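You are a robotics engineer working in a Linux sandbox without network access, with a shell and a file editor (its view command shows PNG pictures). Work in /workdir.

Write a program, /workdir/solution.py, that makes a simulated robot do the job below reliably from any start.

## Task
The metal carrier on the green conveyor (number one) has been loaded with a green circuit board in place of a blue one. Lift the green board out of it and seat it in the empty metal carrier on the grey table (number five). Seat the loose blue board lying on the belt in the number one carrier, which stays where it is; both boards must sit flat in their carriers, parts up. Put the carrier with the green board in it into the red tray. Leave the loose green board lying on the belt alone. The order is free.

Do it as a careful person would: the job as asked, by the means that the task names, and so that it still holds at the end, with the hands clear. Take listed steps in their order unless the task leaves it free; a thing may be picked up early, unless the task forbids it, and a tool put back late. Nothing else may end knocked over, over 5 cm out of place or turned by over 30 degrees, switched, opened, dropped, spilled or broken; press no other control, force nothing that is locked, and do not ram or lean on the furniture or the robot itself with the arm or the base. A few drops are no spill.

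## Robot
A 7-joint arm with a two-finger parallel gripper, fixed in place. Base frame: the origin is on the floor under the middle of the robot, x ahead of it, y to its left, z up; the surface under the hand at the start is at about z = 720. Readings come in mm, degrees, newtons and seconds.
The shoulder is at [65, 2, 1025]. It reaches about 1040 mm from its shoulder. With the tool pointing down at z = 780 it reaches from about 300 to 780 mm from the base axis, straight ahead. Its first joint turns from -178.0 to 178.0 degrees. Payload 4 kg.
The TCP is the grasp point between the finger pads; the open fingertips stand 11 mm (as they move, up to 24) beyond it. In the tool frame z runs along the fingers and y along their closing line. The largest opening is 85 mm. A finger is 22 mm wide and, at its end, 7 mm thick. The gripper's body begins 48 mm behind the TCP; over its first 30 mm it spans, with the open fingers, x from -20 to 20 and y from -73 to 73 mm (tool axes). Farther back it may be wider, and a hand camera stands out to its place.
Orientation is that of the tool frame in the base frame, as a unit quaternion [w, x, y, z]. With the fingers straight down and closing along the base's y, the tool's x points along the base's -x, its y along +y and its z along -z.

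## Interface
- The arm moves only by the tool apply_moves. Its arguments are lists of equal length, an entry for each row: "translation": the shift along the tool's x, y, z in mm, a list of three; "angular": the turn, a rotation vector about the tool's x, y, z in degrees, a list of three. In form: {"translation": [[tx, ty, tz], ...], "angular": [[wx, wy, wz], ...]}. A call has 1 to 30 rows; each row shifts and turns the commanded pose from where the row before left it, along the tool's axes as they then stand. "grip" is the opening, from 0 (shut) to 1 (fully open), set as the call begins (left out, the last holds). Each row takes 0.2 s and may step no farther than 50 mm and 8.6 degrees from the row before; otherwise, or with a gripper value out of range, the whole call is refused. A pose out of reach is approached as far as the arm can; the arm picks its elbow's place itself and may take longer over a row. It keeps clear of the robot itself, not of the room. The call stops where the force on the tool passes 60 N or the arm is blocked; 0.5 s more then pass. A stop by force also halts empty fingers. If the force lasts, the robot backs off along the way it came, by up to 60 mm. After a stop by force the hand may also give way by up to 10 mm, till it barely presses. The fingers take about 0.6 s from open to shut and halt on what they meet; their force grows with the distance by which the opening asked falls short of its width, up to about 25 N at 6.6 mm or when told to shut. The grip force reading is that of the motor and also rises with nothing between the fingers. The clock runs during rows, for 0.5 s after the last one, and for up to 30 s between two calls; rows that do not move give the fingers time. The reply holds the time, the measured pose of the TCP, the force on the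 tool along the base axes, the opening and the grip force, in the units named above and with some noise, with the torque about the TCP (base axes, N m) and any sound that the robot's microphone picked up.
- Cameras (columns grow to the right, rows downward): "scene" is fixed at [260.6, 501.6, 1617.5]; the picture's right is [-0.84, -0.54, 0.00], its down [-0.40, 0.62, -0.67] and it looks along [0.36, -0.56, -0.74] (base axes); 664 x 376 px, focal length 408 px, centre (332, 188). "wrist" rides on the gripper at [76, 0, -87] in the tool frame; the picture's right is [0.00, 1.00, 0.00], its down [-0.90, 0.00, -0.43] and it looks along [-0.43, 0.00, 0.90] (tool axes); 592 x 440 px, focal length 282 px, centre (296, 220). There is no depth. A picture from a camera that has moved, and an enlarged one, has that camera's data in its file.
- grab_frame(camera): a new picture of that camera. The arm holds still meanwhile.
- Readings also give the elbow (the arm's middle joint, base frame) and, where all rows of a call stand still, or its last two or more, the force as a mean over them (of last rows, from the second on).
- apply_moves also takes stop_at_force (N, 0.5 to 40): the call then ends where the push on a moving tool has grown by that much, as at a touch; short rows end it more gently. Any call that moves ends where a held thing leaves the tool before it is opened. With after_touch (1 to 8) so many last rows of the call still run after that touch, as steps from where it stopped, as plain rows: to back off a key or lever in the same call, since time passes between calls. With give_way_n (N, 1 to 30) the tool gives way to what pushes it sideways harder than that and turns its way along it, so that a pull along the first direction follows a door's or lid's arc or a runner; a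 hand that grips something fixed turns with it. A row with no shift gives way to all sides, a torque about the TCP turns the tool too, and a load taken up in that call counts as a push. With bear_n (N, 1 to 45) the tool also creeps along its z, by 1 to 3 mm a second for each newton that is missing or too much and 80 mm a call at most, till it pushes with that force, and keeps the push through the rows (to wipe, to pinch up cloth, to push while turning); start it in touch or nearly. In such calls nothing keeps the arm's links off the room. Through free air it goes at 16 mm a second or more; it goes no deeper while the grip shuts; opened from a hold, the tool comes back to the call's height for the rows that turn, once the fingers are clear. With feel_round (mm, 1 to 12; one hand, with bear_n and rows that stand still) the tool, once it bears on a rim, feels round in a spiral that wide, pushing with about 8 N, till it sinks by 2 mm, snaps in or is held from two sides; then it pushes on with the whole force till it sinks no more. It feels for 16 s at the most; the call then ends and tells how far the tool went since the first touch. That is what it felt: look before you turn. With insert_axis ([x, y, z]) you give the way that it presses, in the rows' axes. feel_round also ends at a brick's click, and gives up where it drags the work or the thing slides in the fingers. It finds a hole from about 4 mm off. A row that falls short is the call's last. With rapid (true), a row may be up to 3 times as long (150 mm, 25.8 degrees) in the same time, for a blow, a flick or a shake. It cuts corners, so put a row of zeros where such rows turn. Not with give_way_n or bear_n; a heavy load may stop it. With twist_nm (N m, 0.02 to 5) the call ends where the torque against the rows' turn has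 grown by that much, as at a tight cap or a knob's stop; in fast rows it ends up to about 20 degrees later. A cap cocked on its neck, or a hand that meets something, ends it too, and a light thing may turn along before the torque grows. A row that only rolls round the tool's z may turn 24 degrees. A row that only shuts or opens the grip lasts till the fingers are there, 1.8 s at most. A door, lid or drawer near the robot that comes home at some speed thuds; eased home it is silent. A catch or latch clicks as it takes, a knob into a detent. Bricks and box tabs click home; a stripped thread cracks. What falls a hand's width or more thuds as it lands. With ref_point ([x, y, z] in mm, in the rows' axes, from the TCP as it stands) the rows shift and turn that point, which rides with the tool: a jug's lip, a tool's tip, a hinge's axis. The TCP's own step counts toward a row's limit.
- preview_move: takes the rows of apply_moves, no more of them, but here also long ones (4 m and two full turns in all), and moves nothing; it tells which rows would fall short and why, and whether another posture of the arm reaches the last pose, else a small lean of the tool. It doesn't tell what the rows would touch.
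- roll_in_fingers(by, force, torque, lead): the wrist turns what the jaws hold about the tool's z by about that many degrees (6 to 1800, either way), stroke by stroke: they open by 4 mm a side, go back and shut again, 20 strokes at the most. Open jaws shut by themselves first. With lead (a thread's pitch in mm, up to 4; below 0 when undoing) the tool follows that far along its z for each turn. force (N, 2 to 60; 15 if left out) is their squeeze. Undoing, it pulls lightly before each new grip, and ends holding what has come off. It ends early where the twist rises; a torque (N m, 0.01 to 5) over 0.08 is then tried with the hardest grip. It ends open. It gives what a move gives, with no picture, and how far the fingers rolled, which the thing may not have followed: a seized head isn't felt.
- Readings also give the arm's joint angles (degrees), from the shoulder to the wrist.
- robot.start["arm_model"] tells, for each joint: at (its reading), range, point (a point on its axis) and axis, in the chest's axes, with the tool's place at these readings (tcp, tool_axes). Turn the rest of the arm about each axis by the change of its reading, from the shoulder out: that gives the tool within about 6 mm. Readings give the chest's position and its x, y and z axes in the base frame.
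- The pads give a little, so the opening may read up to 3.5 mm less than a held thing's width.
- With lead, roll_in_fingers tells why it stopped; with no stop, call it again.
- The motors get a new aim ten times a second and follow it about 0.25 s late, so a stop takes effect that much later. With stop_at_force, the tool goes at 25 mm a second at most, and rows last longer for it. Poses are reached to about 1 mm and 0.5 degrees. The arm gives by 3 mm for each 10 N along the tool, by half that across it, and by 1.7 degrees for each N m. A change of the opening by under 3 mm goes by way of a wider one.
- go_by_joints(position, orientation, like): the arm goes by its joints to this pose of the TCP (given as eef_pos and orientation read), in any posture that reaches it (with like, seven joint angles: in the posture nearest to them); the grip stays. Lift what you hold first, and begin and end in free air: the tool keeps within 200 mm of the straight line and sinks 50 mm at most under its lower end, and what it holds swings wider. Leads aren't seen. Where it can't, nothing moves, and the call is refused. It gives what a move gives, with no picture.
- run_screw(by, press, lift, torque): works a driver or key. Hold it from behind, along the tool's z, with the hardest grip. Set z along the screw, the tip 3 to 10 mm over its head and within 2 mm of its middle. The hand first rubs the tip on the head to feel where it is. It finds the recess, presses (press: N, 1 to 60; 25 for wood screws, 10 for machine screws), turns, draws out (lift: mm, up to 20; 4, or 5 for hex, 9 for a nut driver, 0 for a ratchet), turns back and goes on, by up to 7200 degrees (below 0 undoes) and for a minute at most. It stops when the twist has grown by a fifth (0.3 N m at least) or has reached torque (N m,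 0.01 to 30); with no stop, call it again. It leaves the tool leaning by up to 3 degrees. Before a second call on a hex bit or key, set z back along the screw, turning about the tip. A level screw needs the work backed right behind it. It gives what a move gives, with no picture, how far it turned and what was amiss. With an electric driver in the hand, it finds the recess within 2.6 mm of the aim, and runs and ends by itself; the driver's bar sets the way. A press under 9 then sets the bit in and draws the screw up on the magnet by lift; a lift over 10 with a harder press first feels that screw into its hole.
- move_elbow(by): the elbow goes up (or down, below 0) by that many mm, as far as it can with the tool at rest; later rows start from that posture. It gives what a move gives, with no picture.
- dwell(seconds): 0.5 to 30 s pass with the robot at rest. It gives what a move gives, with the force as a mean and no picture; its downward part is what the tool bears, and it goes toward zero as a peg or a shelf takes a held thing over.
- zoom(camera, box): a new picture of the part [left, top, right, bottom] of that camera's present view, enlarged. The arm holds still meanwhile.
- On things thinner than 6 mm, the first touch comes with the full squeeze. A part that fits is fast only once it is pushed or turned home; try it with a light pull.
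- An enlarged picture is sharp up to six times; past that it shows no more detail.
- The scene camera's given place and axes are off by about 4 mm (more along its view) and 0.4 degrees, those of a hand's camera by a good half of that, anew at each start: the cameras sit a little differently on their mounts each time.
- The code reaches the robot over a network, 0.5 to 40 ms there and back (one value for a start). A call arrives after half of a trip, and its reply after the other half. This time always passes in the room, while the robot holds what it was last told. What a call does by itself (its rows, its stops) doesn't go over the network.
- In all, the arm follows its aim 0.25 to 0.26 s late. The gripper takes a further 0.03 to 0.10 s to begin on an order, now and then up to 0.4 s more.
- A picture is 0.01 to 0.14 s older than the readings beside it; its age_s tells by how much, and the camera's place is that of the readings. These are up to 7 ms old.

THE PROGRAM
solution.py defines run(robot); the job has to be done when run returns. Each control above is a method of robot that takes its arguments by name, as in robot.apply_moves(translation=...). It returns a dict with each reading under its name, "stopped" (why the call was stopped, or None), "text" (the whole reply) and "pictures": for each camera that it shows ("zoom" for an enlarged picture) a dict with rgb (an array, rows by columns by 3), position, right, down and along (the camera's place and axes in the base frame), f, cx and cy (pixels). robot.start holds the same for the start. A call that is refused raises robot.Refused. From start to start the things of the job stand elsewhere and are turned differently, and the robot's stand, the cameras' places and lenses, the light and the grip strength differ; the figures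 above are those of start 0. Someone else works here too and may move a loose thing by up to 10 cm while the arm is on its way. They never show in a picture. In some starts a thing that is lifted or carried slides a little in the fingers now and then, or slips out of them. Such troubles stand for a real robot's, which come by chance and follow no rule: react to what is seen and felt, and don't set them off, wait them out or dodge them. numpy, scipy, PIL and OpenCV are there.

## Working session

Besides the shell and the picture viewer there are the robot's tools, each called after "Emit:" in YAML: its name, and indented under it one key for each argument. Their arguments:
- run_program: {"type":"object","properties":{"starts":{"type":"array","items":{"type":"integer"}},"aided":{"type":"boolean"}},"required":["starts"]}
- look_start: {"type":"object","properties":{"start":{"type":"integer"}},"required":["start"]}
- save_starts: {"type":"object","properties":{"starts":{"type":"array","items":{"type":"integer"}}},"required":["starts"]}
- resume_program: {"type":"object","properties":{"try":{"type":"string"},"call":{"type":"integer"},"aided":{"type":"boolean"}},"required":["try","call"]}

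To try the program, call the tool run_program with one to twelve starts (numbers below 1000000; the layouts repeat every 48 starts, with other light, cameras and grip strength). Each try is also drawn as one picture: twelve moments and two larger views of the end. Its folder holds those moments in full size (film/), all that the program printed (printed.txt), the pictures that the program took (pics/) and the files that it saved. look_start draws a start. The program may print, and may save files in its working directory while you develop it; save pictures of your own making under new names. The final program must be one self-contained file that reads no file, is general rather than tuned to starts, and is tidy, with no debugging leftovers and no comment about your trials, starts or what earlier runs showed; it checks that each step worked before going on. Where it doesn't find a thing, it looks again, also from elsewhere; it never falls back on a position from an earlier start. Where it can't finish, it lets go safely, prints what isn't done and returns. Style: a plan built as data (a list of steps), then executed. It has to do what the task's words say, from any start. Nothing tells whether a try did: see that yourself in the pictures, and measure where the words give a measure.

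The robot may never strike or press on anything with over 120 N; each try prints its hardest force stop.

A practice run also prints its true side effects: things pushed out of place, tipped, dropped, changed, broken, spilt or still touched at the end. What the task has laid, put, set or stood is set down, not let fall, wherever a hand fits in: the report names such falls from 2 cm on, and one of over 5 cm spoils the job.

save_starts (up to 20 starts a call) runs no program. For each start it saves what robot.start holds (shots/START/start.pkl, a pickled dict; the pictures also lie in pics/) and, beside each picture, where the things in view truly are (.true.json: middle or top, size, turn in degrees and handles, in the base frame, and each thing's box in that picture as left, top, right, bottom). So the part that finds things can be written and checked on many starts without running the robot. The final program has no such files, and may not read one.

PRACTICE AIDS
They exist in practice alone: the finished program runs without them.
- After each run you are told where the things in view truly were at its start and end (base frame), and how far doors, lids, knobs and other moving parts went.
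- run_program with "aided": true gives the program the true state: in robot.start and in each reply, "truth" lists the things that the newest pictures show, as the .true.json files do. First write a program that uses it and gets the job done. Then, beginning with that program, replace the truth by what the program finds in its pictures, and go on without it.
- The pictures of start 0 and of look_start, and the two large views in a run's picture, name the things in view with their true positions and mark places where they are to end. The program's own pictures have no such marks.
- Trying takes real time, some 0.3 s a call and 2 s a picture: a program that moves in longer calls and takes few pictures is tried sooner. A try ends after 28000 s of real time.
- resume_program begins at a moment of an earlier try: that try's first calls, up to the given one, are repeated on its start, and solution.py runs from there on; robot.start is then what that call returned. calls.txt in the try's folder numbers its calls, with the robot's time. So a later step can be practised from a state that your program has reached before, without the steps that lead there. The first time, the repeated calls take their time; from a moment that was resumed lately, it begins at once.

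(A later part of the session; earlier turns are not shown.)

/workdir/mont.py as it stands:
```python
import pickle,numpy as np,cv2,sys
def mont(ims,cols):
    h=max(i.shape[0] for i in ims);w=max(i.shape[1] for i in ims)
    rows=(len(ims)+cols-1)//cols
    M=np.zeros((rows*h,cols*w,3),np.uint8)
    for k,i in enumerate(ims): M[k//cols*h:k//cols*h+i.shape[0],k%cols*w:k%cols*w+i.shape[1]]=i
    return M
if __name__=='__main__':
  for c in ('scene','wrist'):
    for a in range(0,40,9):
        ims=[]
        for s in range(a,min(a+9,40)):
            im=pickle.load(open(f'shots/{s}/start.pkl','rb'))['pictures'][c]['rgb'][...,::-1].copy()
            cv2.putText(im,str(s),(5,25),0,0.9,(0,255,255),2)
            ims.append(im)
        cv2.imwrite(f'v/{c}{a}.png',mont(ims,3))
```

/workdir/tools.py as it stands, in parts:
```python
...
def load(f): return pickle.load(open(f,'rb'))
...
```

View /workdir/v/a.png

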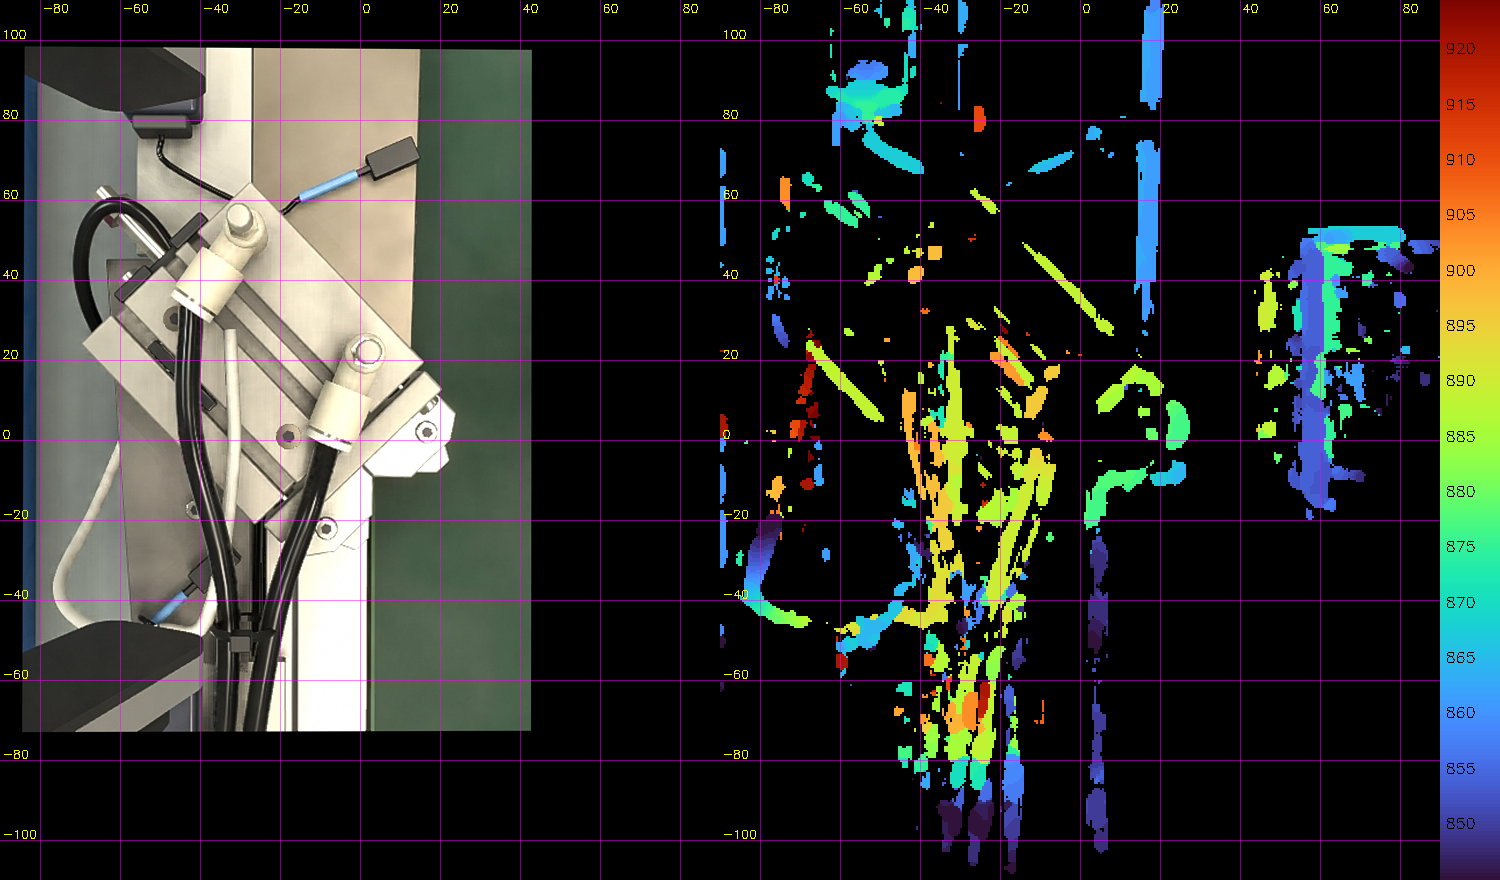

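View /workdir/v/b.png

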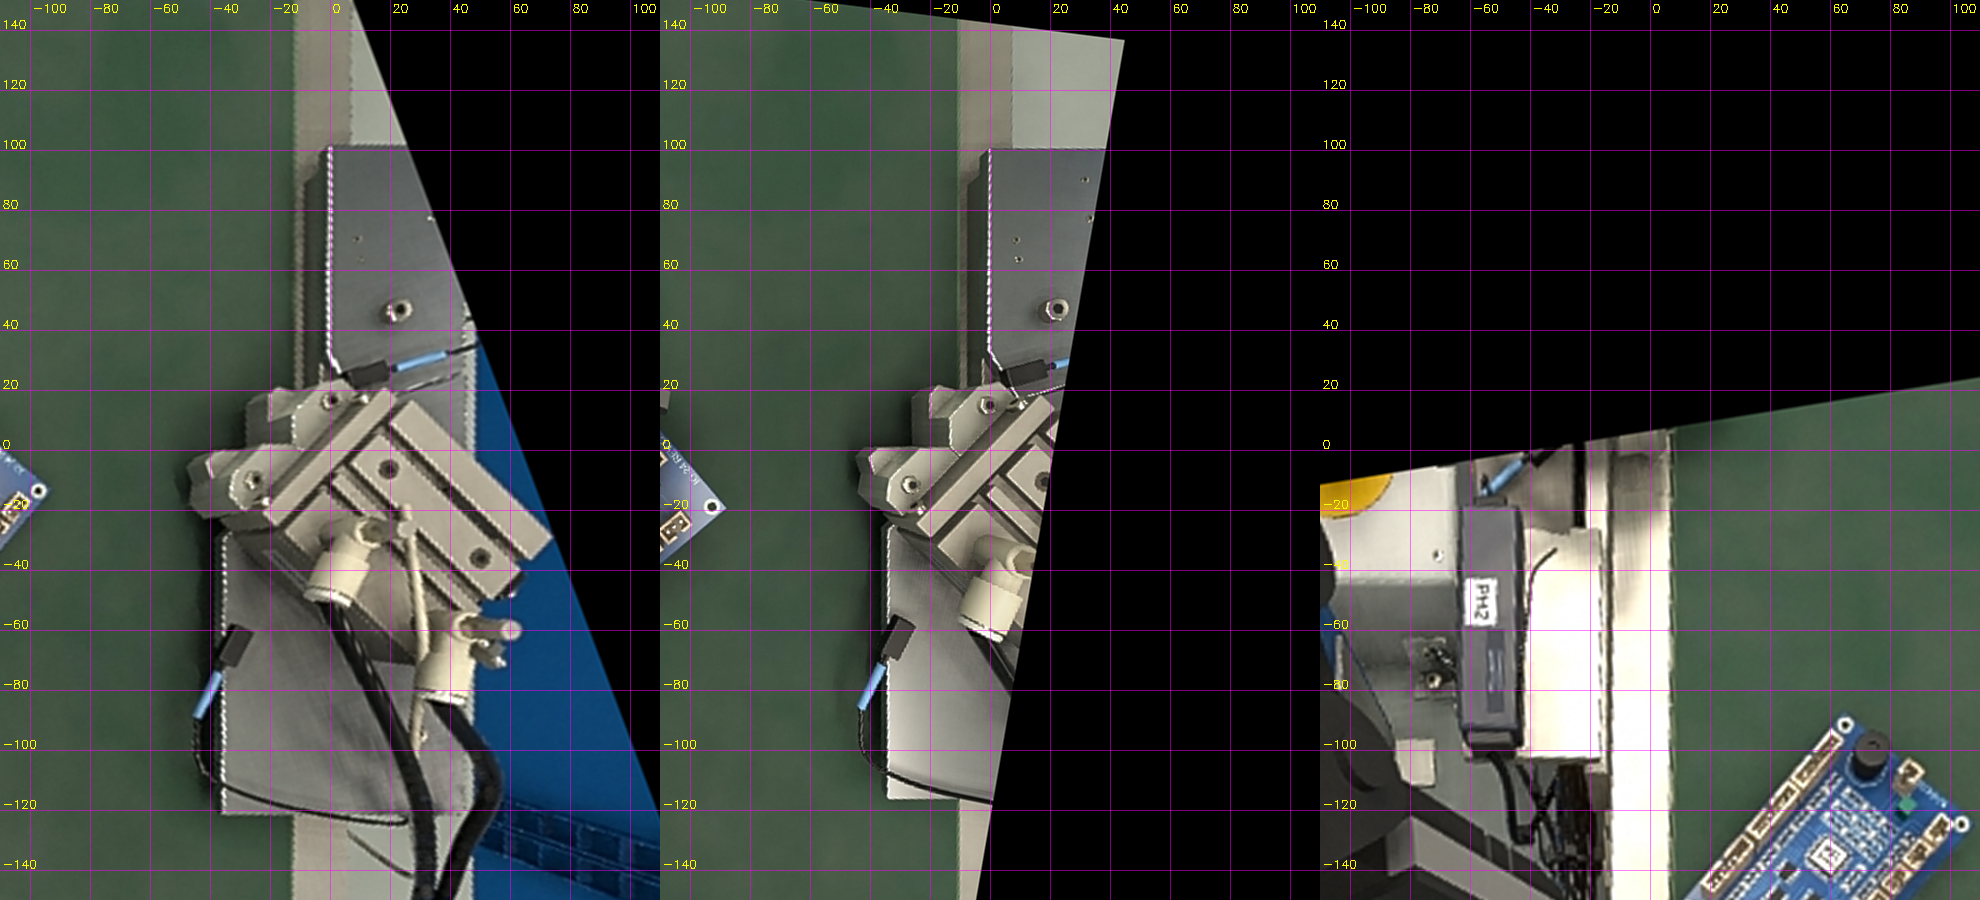

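```bash
cd /workdir; ls; ls src runs; cat src/a_geo.py; cat lib0.py; cat tools.py; cat lines.py; cat tab2.py; cat m.py
```

```text
bviews.pkl
clamp.py
geom1.py
geom2.py
hmap.npz
lib0.py
lines.py
m.py
mont.py
ov.py
pics
runs
shots
solution.py
src
start0
sweep.py
tab.py
tab2.py
tools.py
v
runs:
002_start1
004_start0
005_start0
006_start0
007_start0
008_start0

src:
a_geo.py
import itertools
from collections import namedtuple

import cv2
import numpy as np
from scipy.optimize import least_squares
from scipy.spatial.transform import Rotation

# ---------------------------------------------------------------- poses (4 x 4, mm and degrees)


def shift(x=0.0, y=0.0, z=0.0):
    pose = np.eye(4)
    pose[:3, 3] = x, y, z
    return pose


def turn(x=0.0, y=0.0, z=0.0):
    pose = np.eye(4)
    pose[:3, :3] = Rotation.from_rotvec([x, y, z], degrees=True).as_matrix()
    return pose


def flat(x, y, z, yaw):
    c, s = np.cos(np.radians(yaw)), np.sin(np.radians(yaw))
    return np.array([[c, -s, 0, x], [s, c, 0, y], [0, 0, 1, z], [0, 0, 0, 1.0]])


def inv(pose):
    return np.linalg.inv(pose)


def put(pose, points):
    return np.asarray(points, float) @ pose[:3, :3].T + pose[:3, 3]


def yaw_of(pose):
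    return np.degrees(np.arctan2(pose[1, 0], pose[0, 0]))


def tilt_of(pose):
    return np.degrees(np.arccos(min(1.0, abs(pose[2, 2]))))


def wrap(angle, period=360):
    return (angle + period / 2) % period - period / 2


def twist(pose):
    return Rotation.from_matrix(pose[:3, :3]).as_rotvec(degrees=True)


def apart(a, b):
    return np.linalg.norm(a[:2, 3] - b[:2, 3])


def between(a, b, share):
    pose = a @ turn(*(share * twist(inv(a) @ b)))
    pose[:3, 3] = a[:3, 3] + share * (b[:3, 3] - a[:3, 3])
    return pose


def cuboid(x, y, z):
    return np.array(list(itertools.product(x, y, z)), float)


import numpy as np, cv2, pickle
from scipy.spatial.transform import Rotation as Rot
def Rq(q): return Rot.from_quat([q[1],q[2],q[3],q[0]]).as_matrix()
def qR(R):
    x,y,z,w=Rot.from_matrix(R).as_quat(); return [float(w),float(x),float(y),float(z)]
def Rz(a): return Rot.from_euler('z',a,degrees=True).as_matrix()
def toolR(head,lean):
    # tool x points toward heading (camera on far side), fingers lean toward heading
    R0=np.array([[1,0,0],[0,-1,0],[0,0,-1.]])
    return Rz(head)@Rot.from_euler('y',-lean,degrees=True).as_matrix()@R0
def proj(p,X):
    d=np.asarray(X,float)-p['position']
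    z=d@p['along']
    return np.stack([p['cx']+p['f']*(d@p['right'])/z,p['cy']+p['f']*(d@p['down'])/z],-1)
class A:
    def __init__(s,robot): s.r=robot; s.last=robot.start; s.n=0; s.log=[]
    def pose(s): return np.array(s.last['eef_pos'],float),Rq(s.last['orientation'])
    def rows(s,p,R,step=40,ang=7):
        p0,R0=s.pose()
        rv=Rot.from_matrix(R0.T@R).as_rotvec()
        n=int(max(1,np.ceil(np.linalg.norm(p-p0)/step),np.ceil(np.degrees(np.linalg.norm(rv))/ang)))
        T=[];W=[]
        for k in range(n):
            Rk=R0@Rot.from_rotvec(rv*k/n).as_matrix()
            T.append((Rk.T@(p-p0)/n).tolist());W.append(np.degrees(rv/n).tolist())
        return T,W
    def go(s,p,R=None,step=40,ang=7,**kw):
        p=np.array(p,float)
        if R is None: R=s.pose()[1]
        T,W=s.rows(p,R,step,ang)
        for i in range(0,len(T),30):
            s.last=s.r.apply_moves(translation=T[i:i+30],angular=W[i:i+30],**kw)
            if s.last['stopped']: break
        s.show('go',p,R)
        return s.last
    def show(s,w,p=None,R=None):
        l=s.last; p1,R1=s.pose()
        e='' if p is None else f"err {np.round(p1-p,1)} {np.degrees(Rot.from_matrix(R1@R.T).as_rotvec()).round(1)}"
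        print(w,'t',l['clock'],p1,e,'F',l['contact_force'],'g',l['grip_width'],l['grip_force'],'q',l['joint angles'],'el',l['elbow'],l['stopped'])
    def grip(s,g,n=4):
        s.last=s.r.apply_moves(translation=[[0,0,0]]*n,angular=[[0,0,0]]*n,grip=g); s.show('grip')
    def keep(s,name,r,key):
        p=r['pictures'][key]
        cv2.imwrite(name+'.png',p['rgb'][...,::-1])
        d=dict(p); d['eef']=r.get('eef_pos'); d['q']=r.get('orientation'); d['truth']=r.get('truth')
        pickle.dump(d,open(name+'.pkl','wb'))
        return p
    def shot(s,name,cam='wrist'):
        return s.keep(name,s.r.grab_frame(camera=cam),cam)
    def zoomat(s,name,cam,pic,X,half):
        c=proj(pic,X); h,w=pic['rgb'].shape[:2]
        hw=half;hh=half*h/w
        x=min(max(c[0],hw),w-hw);y=min(max(c[1],hh),h-hh)
        return s.keep(name,s.r.zoom(camera=cam,box=[int(x-hw),int(y-hh),int(x+hw),int(y+hh)]),'zoom')
def fk(model,q,chest=np.array([0,0,1024.8])):
    R=np.eye(3);t=np.zeros(3);pts=[]
    for a0,a,p,ax in zip(model['at'],q,model['point'],model['axis']):
        p=np.array(p);ax=np.array(ax);ax=ax/np.linalg.norm(ax)
        pts.append(R@p+t+chest)
        J=Rot.from_rotvec(ax*np.radians(a-a0)).as_matrix()
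        t=t+R@(p-J@p);R=R@J
    return R@np.array(model['tcp'])+t+chest,R@np.array(model['tool_axes']).T,np.array(pts)
class B(A):
    def __init__(s,robot):
        A.__init__(s,robot); s.cmd=A.pose(s)
    def rows(s,p,R,step=40,ang=7):
        p0,R0=s.cmd
        rv=Rot.from_matrix(R0.T@R).as_rotvec()
        n=int(max(1,np.ceil(np.linalg.norm(p-p0)/step-1e-6),np.ceil(np.degrees(np.linalg.norm(rv))/ang)))
        T=[];W=[]
        for k in range(n):
            Rk=R0@Rot.from_rotvec(rv*k/n).as_matrix()
            T.append((Rk.T@(p-p0)/n).tolist());W.append(np.degrees(rv/n).tolist())
        return T,W
    def go(s,p,R=None,step=40,ang=7,**kw):
        if R is None: R=s.cmd[1]
        r=A.go(s,p,R,step,ang,**kw)
        s.cmd=s.pose() if r['stopped'] else (np.array(p,float),R)
        return r
    def joints(s,p,R,like):
        s.last=s.r.go_by_joints(position=list(map(float,p)),orientation=qR(R),like=like); s.cmd=(np.array(p,float),R); s.show('joints',np.array(p),R); print(s.last['text'])
def tip(w):
    s=(w/2-5)/57.15
    return 10.9+57.15*(np.sqrt(1-s*s)-np.sqrt(1-(37.6/57.15)**2))
def tcp_for(point,R,w):
    # lowest corner of the fingertip at `point`
    lean=np.arccos(-R[2,2])
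    low=tip(w)*R[:,2]-11*R[:,0]*np.sign(R[2,0])*(lean>.01)
    return np.array(point,float)-low
class C(A):
    def fine(s,p,R,n=4,tol=.6,**kw):
        for k in range(n):
            s.go(p,R,**kw)
            if np.abs(s.pose()[0]-p).max()<tol: break
    def joints(s,p,R,like):
        s.last=s.r.go_by_joints(position=list(map(float,p)),orientation=qR(R),like=like); s.show('joints',np.array(p),R)
from lib0 import *
def load(f): return pickle.load(open(f,'rb'))
def rect(p,c,yaw,z,hx,hy,ppm):
    # image columns = local x, rows = -local y
    xs=(np.arange(int(2*hx*ppm))+.5)/ppm-hx; ys=hy-(np.arange(int(2*hy*ppm))+.5)/ppm
    X,Y=np.meshgrid(xs,ys); R=Rz(yaw)
    P=np.stack([c[0]+R[0,0]*X+R[0,1]*Y,c[1]+R[1,0]*X+R[1,1]*Y,np.full_like(X,z)],-1)
    uv=(proj(p,P)-.5).astype(np.float32)
    return cv2.remap(p['rgb'],uv[...,0],uv[...,1],cv2.INTER_CUBIC)
def grid(im,hx,hy,ppm,step=10):
    im=im.copy()
    for x in np.arange(-(hx//step)*step,hx,step):
        c=int((x+hx)*ppm); im[:,c]=im[:,c]//2+np.array([127,0,127],np.uint8); cv2.putText(im,str(int(x)),(c+2,12),0,.4,(255,255,0),1)
    for y in np.arange(-(hy//step)*step,hy,step):
        r=min(int((hy-y)*ppm),im.shape[0]-1); im[r]=im[r]//2+np.array([127,0,127],np.uint8); cv2.putText(im,str(int(y)),(2,r-2),0,.4,(255,255,0),1)
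    return im
def back(p,uv,z):
    uv=np.asarray(uv,float)
    d=p['along']+((uv[...,0:1]-p['cx'])*p['right']+(uv[...,1:2]-p['cy'])*p['down'])/p['f']
    return p['position']+d*((z-p['position'][2])/d[...,2:3])
def save(f,im): cv2.imwrite(f,im[...,::-1])
from mont import mont
from tab2 import *
YE={0:485,1:435,2:385,3:135,4:435,5:235,6:135,7:335,8:135,9:485,10:235,12:435,13:535,14:135,15:435,16:485,17:135,18:235,19:135,20:385,21:235,22:135,23:385,24:135,25:435,26:235,27:135,28:435,29:435,30:435,31:135,32:135,33:235,34:485,35:235,36:385,37:135,38:235,39:235}
def frame(s):
    if s==11: return np.array([658,-120.])+(Rz(-45)@[95,5,0])[:2],-45
    return np.array([645. if s in(1,20,34) else 595.,YE[s]]),0
def toline(s,p):
    o,a=frame(s); return (Rz(-a)@[p[0]-o[0],p[1]-o[1],0])[:2]
def things(s):
    D={}
    for t in truth(s):
        n=t['name']
        if n=='circuit board': D['green' if t['centre'][2]>870 else 'blue']=(t['centre'],t['yaw'])
        if n=='number five board carrier': D['five']=(t['centre'],t['yaw'])
        if n=='reject tray': D['tray']=(t.get('centre',t.get('top')),t['yaw'])
    return D
def corners(c,yaw,sx,sy): return np.array([np.array(c[:2])+(Rz(yaw)@[a*sx/2,b*sy/2,0])[:2] for a,b in((1,1),(1,-1),(-1,-1),(-1,1))])
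if __name__=='__main__':
  for s in range(40):
    D=things(s);o,a=frame(s);out=f'{s:2d} o={o.round()} '
    for k,sz in (('green',(68,100)),('blue',(62,94)),('five',(68,100)),('tray',(160,120))):
        c,y=D[k];l=toline(s,c);C=corners(l,y-a,*sz)
        out+=f"| {k} {l[0]:4.0f} {l[1]:4.0f} {(y-a+90)%180-90:3.0f} "
        if k in('five','tray'): out+=f"mx {C[:,0].max():4.0f} my {C[:,1].max():4.0f} "
        if k=='blue':
            r=np.hypot(c[0]-60,c[1]);az=np.degrees(np.arctan2(c[1],c[0]-60)); out+=f"r {r:.0f} phi {(y+90-az+90)%180-90:3.0f} "
    print(out)
from tools import *
import json
def truth(s):
    th={}
    for c in ('scene','wrist'):
        for t in json.load(open(f'shots/{s}/pics/000_{c}.true.json'))['things']:
            k=(t['name'],tuple(t.get('centre',t.get('top'))))
            th[k]=t
    return list(th.values())
def estop(p):
    im=p['rgb'].astype(np.float32)
    hsv=cv2.cvtColor(p['rgb'],cv2.COLOR_RGB2HSV)
    y=((hsv[...,0]>18)&(hsv[...,0]<32)&(hsv[...,1]>150)&(hsv[...,2]>70)).astype(np.uint8)
    r=(((hsv[...,0]<8)|(hsv[...,0]>172))&(hsv[...,1]>120)&(hsv[...,2]>60)).astype(np.uint8)
    n,l,st,c=cv2.connectedComponentsWithStats(r)
    out=[]
    for i in range(1,n):
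        m=(l==i).astype(np.uint8)
        k=(cv2.dilate(m,np.ones((7,7)))&y).sum()
        X=back(p,c[i]+.5,812)
        ar=st[i,4]*((X-p['position'])@p['along']/p['f'])**2
        if k>15 and 300<ar<2500: out.append(X[:2].round(0).tolist())
    return out
if __name__=='__main__':
  for s in range(40):
    d=load(f'shots/{s}/start.pkl')
    T=truth(s)
    print(s,[(t['name'],t['centre'][:2]) for t in T if 'yaw' not in t or t['name'].split()[0] in('right','left','red','black')][:2],estop(d['pictures']['scene']),estop(d['pictures']['wrist']))
import sys,cv2
from mont import mont
cols=int(sys.argv[1]); out=sys.argv[2]
cv2.imwrite(out,mont([cv2.imread(f) for f in sys.argv[3:]],cols))
```

View /workdir/start0/pics/000_scene.png

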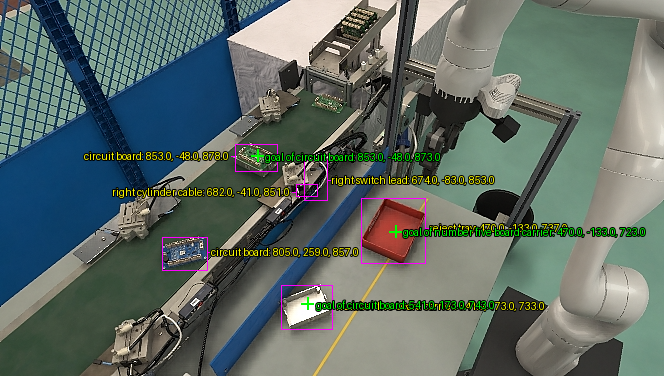

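View /workdir/start0/pics/000_wrist.png

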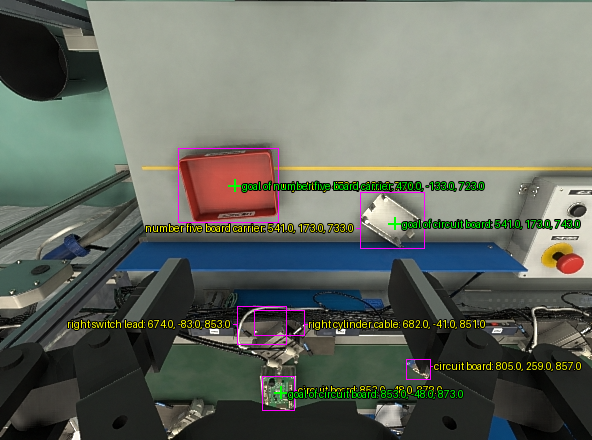

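```bash
cd /workdir; ls runs/004_start0 runs/008_start0 runs/007_start0 | head -150; python3 m.py 3 v/a.png runs/004_start0/w_c1.png runs/004_start0/z_c1.png runs/004_start0/z_c5.png runs/004_start0/z_bl.png runs/008_start0/g2w.png runs/008_start0/g5z.png; python3 lines.py
```

```text
runs/004_start0:
calls.txt
film
film.png
pics
printed.txt
s_bl.pkl
s_bl.png
s_c1.pkl
s_c1.png
s_c5.pkl
s_c5.png
s_gr.pkl
s_gr.png
s_gr2.pkl
s_gr2.png
s_gr3.pkl
s_gr3.png
solution.py
w_bl.pkl
w_bl.png
w_c1.pkl
w_c1.png
w_c1b.pkl
w_c1b.png
w_c5.pkl
w_c5.png
w_c5b.pkl
w_c5b.png
z_bl.pkl
z_bl.png
z_c1.pkl
z_c1.png
z_c1b.pkl
z_c1b.png
z_c5.pkl
z_c5.png
z_c5b.pkl
z_c5b.png

runs/007_start0:
calls.txt
film
film.png
pics
printed.txt
solution.py
v00.pkl
v00.png
v01.pkl
v01.png
v02.pkl
v02.png
v03.pkl
v03.png
v04.pkl
v04.png
v05.pkl
v05.png
v06.pkl
v06.png
v07.pkl
v07.png
v08.pkl
v08.png
v09.pkl
v09.png
v10.pkl
v10.png
v11.pkl
v11.png
v12.pkl
v12.png
v13.pkl
v13.png
v14.pkl
v14.png
v15.pkl
v15.png
v16.pkl
v16.png
v17.pkl
v17.png
v18.pkl
v18.png
v19.pkl
v19.png
v20.pkl
v20.png
v21.pkl
v21.png
v22.pkl
v22.png
v23.pkl
v23.png
v24.pkl
v24.png
v25.pkl
v25.png
v26.pkl
v26.png
v27.pkl
v27.png
v28.pkl
v28.png
v29.pkl
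v29.png
v30.pkl
v30.png
v31.pkl
v31.png

runs/008_start0:
b0.pkl
b0.png
b1.pkl
b1.png
b2.pkl
b2.png
b3.pkl
b3.png
b3z.pkl
b3z.png
b4.pkl
b4.png
b5.pkl
b5.png
c0.pkl
c0.png
c1.pkl
c1.png
c2.pkl
c2.png
c3.pkl
c3.png
c4.pkl
c4.png
c5.pkl
c5.png
calls.txt
cz0.pkl
cz0.png
cz1.pkl
cz1.png
cz2.pkl
cz2.png
cz3.pkl
cz3.png
cz4.pkl
cz4.png
 0 o=[595. 485.] | green  258 -533 -90 | blue  210 -226 -40 r 789 phi  31 | five  -54 -312 -34 mx    2 my -252 | tray -125 -618 -85 mx  -58 my -533 
 1 o=[645. 435.] | green  218 -471  89 | blue  195 -119 -64 r 842 phi   4 | five  -85 -291 -69 mx  -26 my -241 | tray -144 -586 -74 mx  -64 my -493 
 2 o=[595. 385.] | green  258 -343 -90 | blue  210  -28  19 r 826 phi  83 | five -138 -305 -53 mx  -78 my -248 | tray -136 -517 -69 mx  -51 my -421 
 3 o=[595. 135.] | green  258 -293 -90 | blue  284  -24  54 r 826 phi -44 | five -121 -192  62 mx  -61 my -139 | tray  -94 -438  73 mx  -13 my -344 
 4 o=[595. 435.] | green  258 -365 -90 | blue  242 -101 -29 r 846 phi  38 | five  -76 -266 -32 mx  -21 my -206 | tray -143 -638 -34 mx  -43 my -544 
 5 o=[595. 235.] | green  258 -314 -90 | blue  250  -44  36 r 808 phi -68 | five -134 -263 -26 mx  -82 my -203 | tray -129 -547   1 mx  -48 my -486 
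 6 o=[595. 135.] | green  258 -289 -90 | blue  252  118 -31 r 827 phi  41 | five -149 -140 -66 mx  -89 my  -89 | tray -119 -443 -33 mx  -19 my -349 
 7 o=[595. 335.] | green  235 -470 -90 | blue  230  -63   4 r 812 phi  74 | five -119 -372 -42 mx  -60 my -312 | tray  -94 -527  -7 mx   -7 my -458 
 8 o=[595. 135.] | green  258 -366 -90 | blue  236  -45 -26 r 776 phi  57 | five  -58 -148  54 mx    2 my  -91 | tray  -89 -588  89 mx  -28 my -507 
 9 o=[595. 485.] | green  258 -516 -90 | blue  253 -262  32 r 819 phi -74 | five  -94 -286 -85 mx  -41 my -248 | tray -108 -612  45 mx   -9 my -513 
10 o=[595. 235.] | green  258 -340 -90 | blue  258 -132 -82 r 800 phi   1 | five  -43 -399   1 mx   -8 my -348 | tray  -73 -593  80 mx   -0 my -504 
11 o=[ 729. -184.] | green  258 -423 -90 | blue  200 -191  85 r 817 phi -16 | five -135 -137  14 mx  -90 my  -80 | tray  -97 -379 -75 mx  -18 my -286 
12 o=[595. 435.] | green  258 -534 -90 | blue  213 -280  20 r 764 phi -82 | five -140 -237 -41 mx  -82 my -177 | tray -145 -510  44 mx  -46 my -411 
13 o=[595. 535.] | green  258 -520 -90 | blue  223 -180   8 r 837 phi  73 | five  -79 -284 -24 mx  -28 my -224 | tray -114 -531  87 mx  -50 my -448 
14 o=[595. 135.] | green  258 -304 -90 | blue  231  -11 -73 r 776 phi   8 | five -107 -236   8 mx  -66 my -182 | tray  -94 -594  58 mx   -1 my -494 
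15 o=[595. 435.] | green  258 -439 -90 | blue  230 -167 -19 r 811 phi  52 | five -146 -132 -25 mx  -94 my  -72 | tray  -67 -541  84 mx    1 my -455 
16 o=[595. 485.] | green  258 -498 -90 | blue  234 -243 -84 r 806 phi -11 | five  -72 -148  -4 mx  -35 my  -96 | tray -143 -542 -15 mx  -50 my -463 
17 o=[595. 135.] | green  258 -343 -90 | blue  283 -113   6 r 818 phi -86 | five -133 -155  49 mx  -73 my  -97 | tray -150 -416  89 mx  -89 my -335 
18 o=[595. 235.] | green  258 -388 -90 | blue  296  -97  87 r 842 phi -12 | five -122 -284 -20 mx  -73 my -225 | tray -146 -606  34 mx  -46 my -512 
19 o=[595. 135.] | green  258 -312 -90 | blue  288  -28   8 r 830 phi -89 | five  -74 -226 -56 mx  -14 my -170 | tray -106 -502  18 mx  -11 my -420 
20 o=[645. 385.] | green  258 -408 -90 | blue  224 -209   5 r 828 phi  83 | five -137 -250 -66 mx  -77 my -199 | tray -116 -421  67 mx  -30 my -324 
21 o=[595. 235.] | green  258 -292 -90 | blue  274    2 -24 r 843 phi  50 | five -112 -328   7 mx  -72 my -274 | tray -143 -560 -57 mx  -49 my -460 
22 o=[595. 135.] | green  258 -375 -90 | blue  296  -50 -50 r 835 phi  34 | five -121 -306  16 mx  -75 my -249 | tray -148 -644  40 mx  -48 my -547 
23 o=[595. 385.] | green  258 -534 -90 | blue  222 -390   4 r 757 phi -86 | five -108 -267  44 mx  -49 my -207 | tray  -82 -514  88 mx  -19 my -432 
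24 o=[595. 135.] | green  258 -390 -90 | blue  281  -20 -79 r 824 phi   3 | five -126 -191 -61 mx  -66 my -137 | tray -147 -446 -32 mx  -47 my -353 
25 o=[595. 435.] | green  258 -519 -90 | blue  197 -176  20 r 776 phi -89 | five -127 -267 -18 mx  -79 my -209 | tray -102 -527  22 mx   -5 my -441 
26 o=[595. 235.] | green  258 -389 -90 | blue  255  -65   9 r 808 phi  87 | five  -69 -287   8 mx  -28 my -233 | tray -125 -462  78 mx  -50 my -371 
27 o=[595. 135.] | green  258 -431 -90 | blue  297  -51  56 r 836 phi -40 | five -138 -150 -49 mx  -78 my  -92 | tray  -90 -369  69 mx   -5 my -273 
28 o=[595. 435.] | green  258 -500 -90 | blue  254 -361  12 r 792 phi -83 | five -110 -117 -60 mx  -50 my  -63 | tray -123 -654  -4 mx  -39 my -589 
29 o=[595. 435.] | green  258 -438 -90 | blue  205 -159 -25 r 790 phi  45 | five  -90 -261 -60 mx  -30 my -207 | tray  -78 -451  78 mx   -3 my -360 
30 o=[595. 435.] | green  258 -508 -90 | blue  233 -401  74 r 769 phi -19 | five  -83 -276  20 mx  -34 my -217 | tray -140 -517 -29 mx  -41 my -426 
31 o=[595. 135.] | green  258 -310 -90 | blue  283  -67  76 r 821 phi -19 | five -113 -122 -36 mx  -56 my  -62 | tray  -98 -454 -67 mx  -12 my -357 
32 o=[595. 135.] | green  258 -342 -90 | blue  284  -28  53 r 826 phi -44 | five -122 -138 -22 mx  -72 my  -79 | tray -142 -602   1 mx  -61 my -541 
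33 o=[595. 235.] | green  258 -500 -90 | blue  289 -116 -90 r 833 phi  -8 | five -128 -120 -86 mx  -76 my  -83 | tray  -91 -402 -76 mx  -13 my -310 
34 o=[645. 485.] | green  258 -405 -90 | blue  204 -218  18 r 833 phi  89 | five  -62 -160 -34 mx   -6 my -100 | tray -149 -449  77 mx  -73 my -358 
35 o=[595. 235.] | green  258 -322 -90 | blue  221  -50   7 r 778 phi  83 | five  -71 -309 -38 mx  -13 my -249 | tray -104 -568 -74 mx  -24 my -475 
36 o=[595. 385.] | green  258 -420 -90 | blue  268 -140  28 r 840 phi -79 | five  -97 -323  40 mx  -39 my -263 | tray  -84 -580   0 mx   -4 my -520 
37 o=[595. 135.] | green  258 -306 -90 | blue  295  -55  51 r 834 phi -45 | five  -79 -321  35 mx  -22 my -261 | tray -124 -594 -59 mx  -31 my -495 
38 o=[595. 235.] | green  258 -319 -90 | blue  265 -126  37 r 807 phi -61 | five -139 -193  73 mx  -81 my -146 | tray -150 -385 -88 mx  -87 my -303 
39 o=[595. 235.] | green  258 -281 -90 | blue  211   49 -45 r 798 phi  24 | five  -93 -195 -29 mx  -39 my -135 | tray -102 -347  14 mx  -10 my -269 
```

View /workdir/v/a.png

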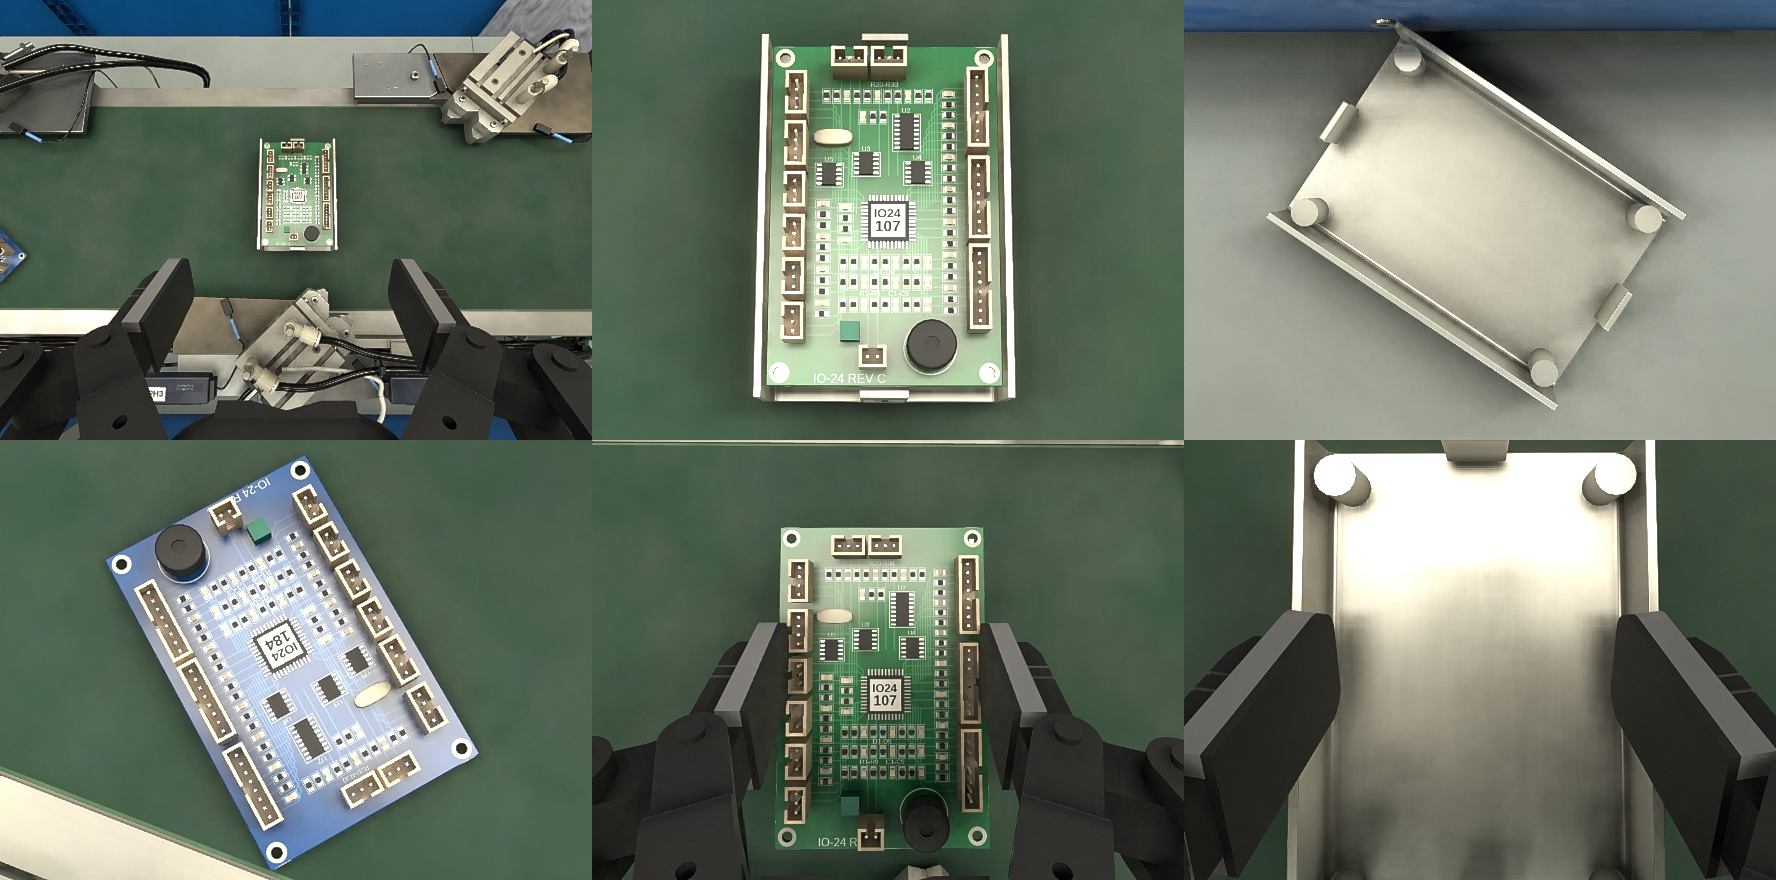

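```bash
cd /workdir; python3 - <<'E'
from tools import *
d=load('shots/0/start.pkl')
print({k:v for k,v in d.items() if k not in('pictures','text')})
print(d['text'])
p=d['pictures']['wrist'];print({k:v for k,v in p.items() if k!='rgb'})
E
grep -n -i -A3 "preview\|fall short\|falls short" runs/00[5-8]_start0/printed.txt | cut -c1-420 | head -40; python3 tab2.py | cut -c1-400 | sed 's/\[(.*)\] //' | head -40
```

```text
{'stopped': None, 'clock': 0.0, 'eef_pos': [375.9, -16.7, 1145.3], 'orientation': [0.0, 0.0, 1.0, 0.0], 'contact_force': [0.8, 0.2, -0.1], 'torque': [-0.01, -0.02, 0.02], 'grip_width': 85.3, 'grip_force': 0.1, 'joint angles': [109.0, -33.8, 65.9, 89.5, 31.5, 103.5, 140.8], 'elbow': [143.4, -211.9, 1377.8], 'chest position': [-0.3, -0.2, 1024.8], 'chest axes': [[1.0, -0.0002, 0.0], [0.0002, 1.0, 0.0], [0.0, 0.0, 1.0]], 'arm_model': {'at': [108.99, -33.76, 65.87, 89.52, 31.46, 103.53, 140.81], 'range': [[-175.0, 175.0], [-126.0, 126.0], [-175.0, 175.0], [2.0, 145.0], [-175.0, 175.0], [-117.0, 117.0], [-175.0, 175.0]], 'point': [[60.0, 0.0, -128.4], [65.1, 1.7, 0.0], [109.1, -106.7, 174.9], [143.1, -213.6, 353.0], [296.2, -81.9, 405.1], [376.0, -16.7, 429.9], [375.9, -16.6, 262.5]], 'axis': [[0.0, 0.0, 1.0], [-0.9456, -0.3253, 0.0], [-0.1808, 0.5255, -0.8314], [-0.6334, 0.5844, 0.5071], [-0.7539, -0.6139, -0.2342], [-0.6314, 0.7755, -0.0002], [-0.0004, 0.0, 1.0]], 'slides': [False, False, False, False, False, False, False], 'tcp': [376.0, -16.6, 120.4], 'tool_axes': [[-1.0, 0.0006, -0.0004], [0.0006, 1.0, 0.0], [0.0004, 0.0, -1.0]]}}
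clock: 0.0
eef_pos: [375.9, -16.7, 1145.3]
orientation: [0.0, 0.0, 1.0, 0.0]
contact_force: [0.8, 0.2, -0.1]
torque: [-0.01, -0.02, 0.02]
grip_width: 85.3
grip_force: 0.1
joint angles: [109.0, -33.8, 65.9, 89.5, 31.5, 103.5, 140.8]
elbow: [143.4, -211.9, 1377.8]
chest position: [-0.3, -0.2, 1024.8]
chest axes: [[1.0, -0.0002, 0.0], [0.0002, 1.0, 0.0], [0.0, 0.0, 1.0]]
{'position': array([ 300.4,  -16.7, 1232.6]), 'right': array([ 1.3e-03,  1.0e+00, -6.0e-04]), 'down': array([ 0.903 , -0.001 ,  0.4294]), 'along': array([ 0.4294, -0.001 , -0.903 ]), 'f': 282.1, 'cx': 296.0, 'cy': 220.0, 'age_s': 0.13}
0 [] [[588.0, 471.0]]
1 [] []
2 [[607.0, 372.0]] []
3 [[594.0, 138.0]] [[590.0, 133.0]]
4 [] [] [[590.0, 430.0]]
5 [[601.0, 236.0]] [[588.0, 223.0]]
6 [] [[592.0, 136.0]]
7 [[594.0, 326.0]] [[590.0, 331.0]]
8 [] [[597.0, 145.0]] [[593.0, 128.0]]
9 [] [[593.0, 474.0]]
10 [] [[588.0, 234.0]]
11 [[738.0, -189.0]] [[716.0, -183.0]]
12 [] [[591.0, 434.0]] []
13 [] [] [[587.0, 527.0]]
14 [[609.0, 127.0]] [[591.0, 134.0]]
15 [[589.0, 429.0]] [[591.0, 432.0]]
16 [] [[603.0, 496.0]] []
17 [[591.0, 133.0]] [[590.0, 133.0]]
18 [[618.0, 220.0]] []
19 [] [[591.0, 117.0]] [[588.0, 129.0]]
20 [] [[647.0, 373.0]] [[635.0, 384.0]]
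21 [] [] [[589.0, 228.0]]
22 [[594.0, 135.0]] [[592.0, 132.0]]
23 [] [[597.0, 380.0]] [[593.0, 380.0]]
24 [] [[589.0, 140.0]]
25 [[601.0, 428.0]] []
26 [[605.0, 231.0]] [[593.0, 238.0]]
27 [[595.0, 146.0]] [[592.0, 134.0]]
28 [[590.0, 438.0]] [[590.0, 428.0]]
29 [] [] [[589.0, 426.0]]
30 [] [] [[590.0, 426.0]]
31 [[598.0, 136.0]] [[588.0, 135.0]]
32 [[602.0, 143.0]] [[592.0, 136.0]]
33 [[592.0, 227.0]] [[590.0, 235.0]]
34 [] [[638.0, 485.0]] [[633.0, 485.0]]
35 [[598.0, 215.0]] [[587.0, 226.0]]
36 [] []
37 [] [[579.0, 122.0]] [[587.0, 128.0]]
38 [[604.0, 232.0]] [[589.0, 238.0]]
39 [[603.0, 241.0]] [[591.0, 237.0]]
```

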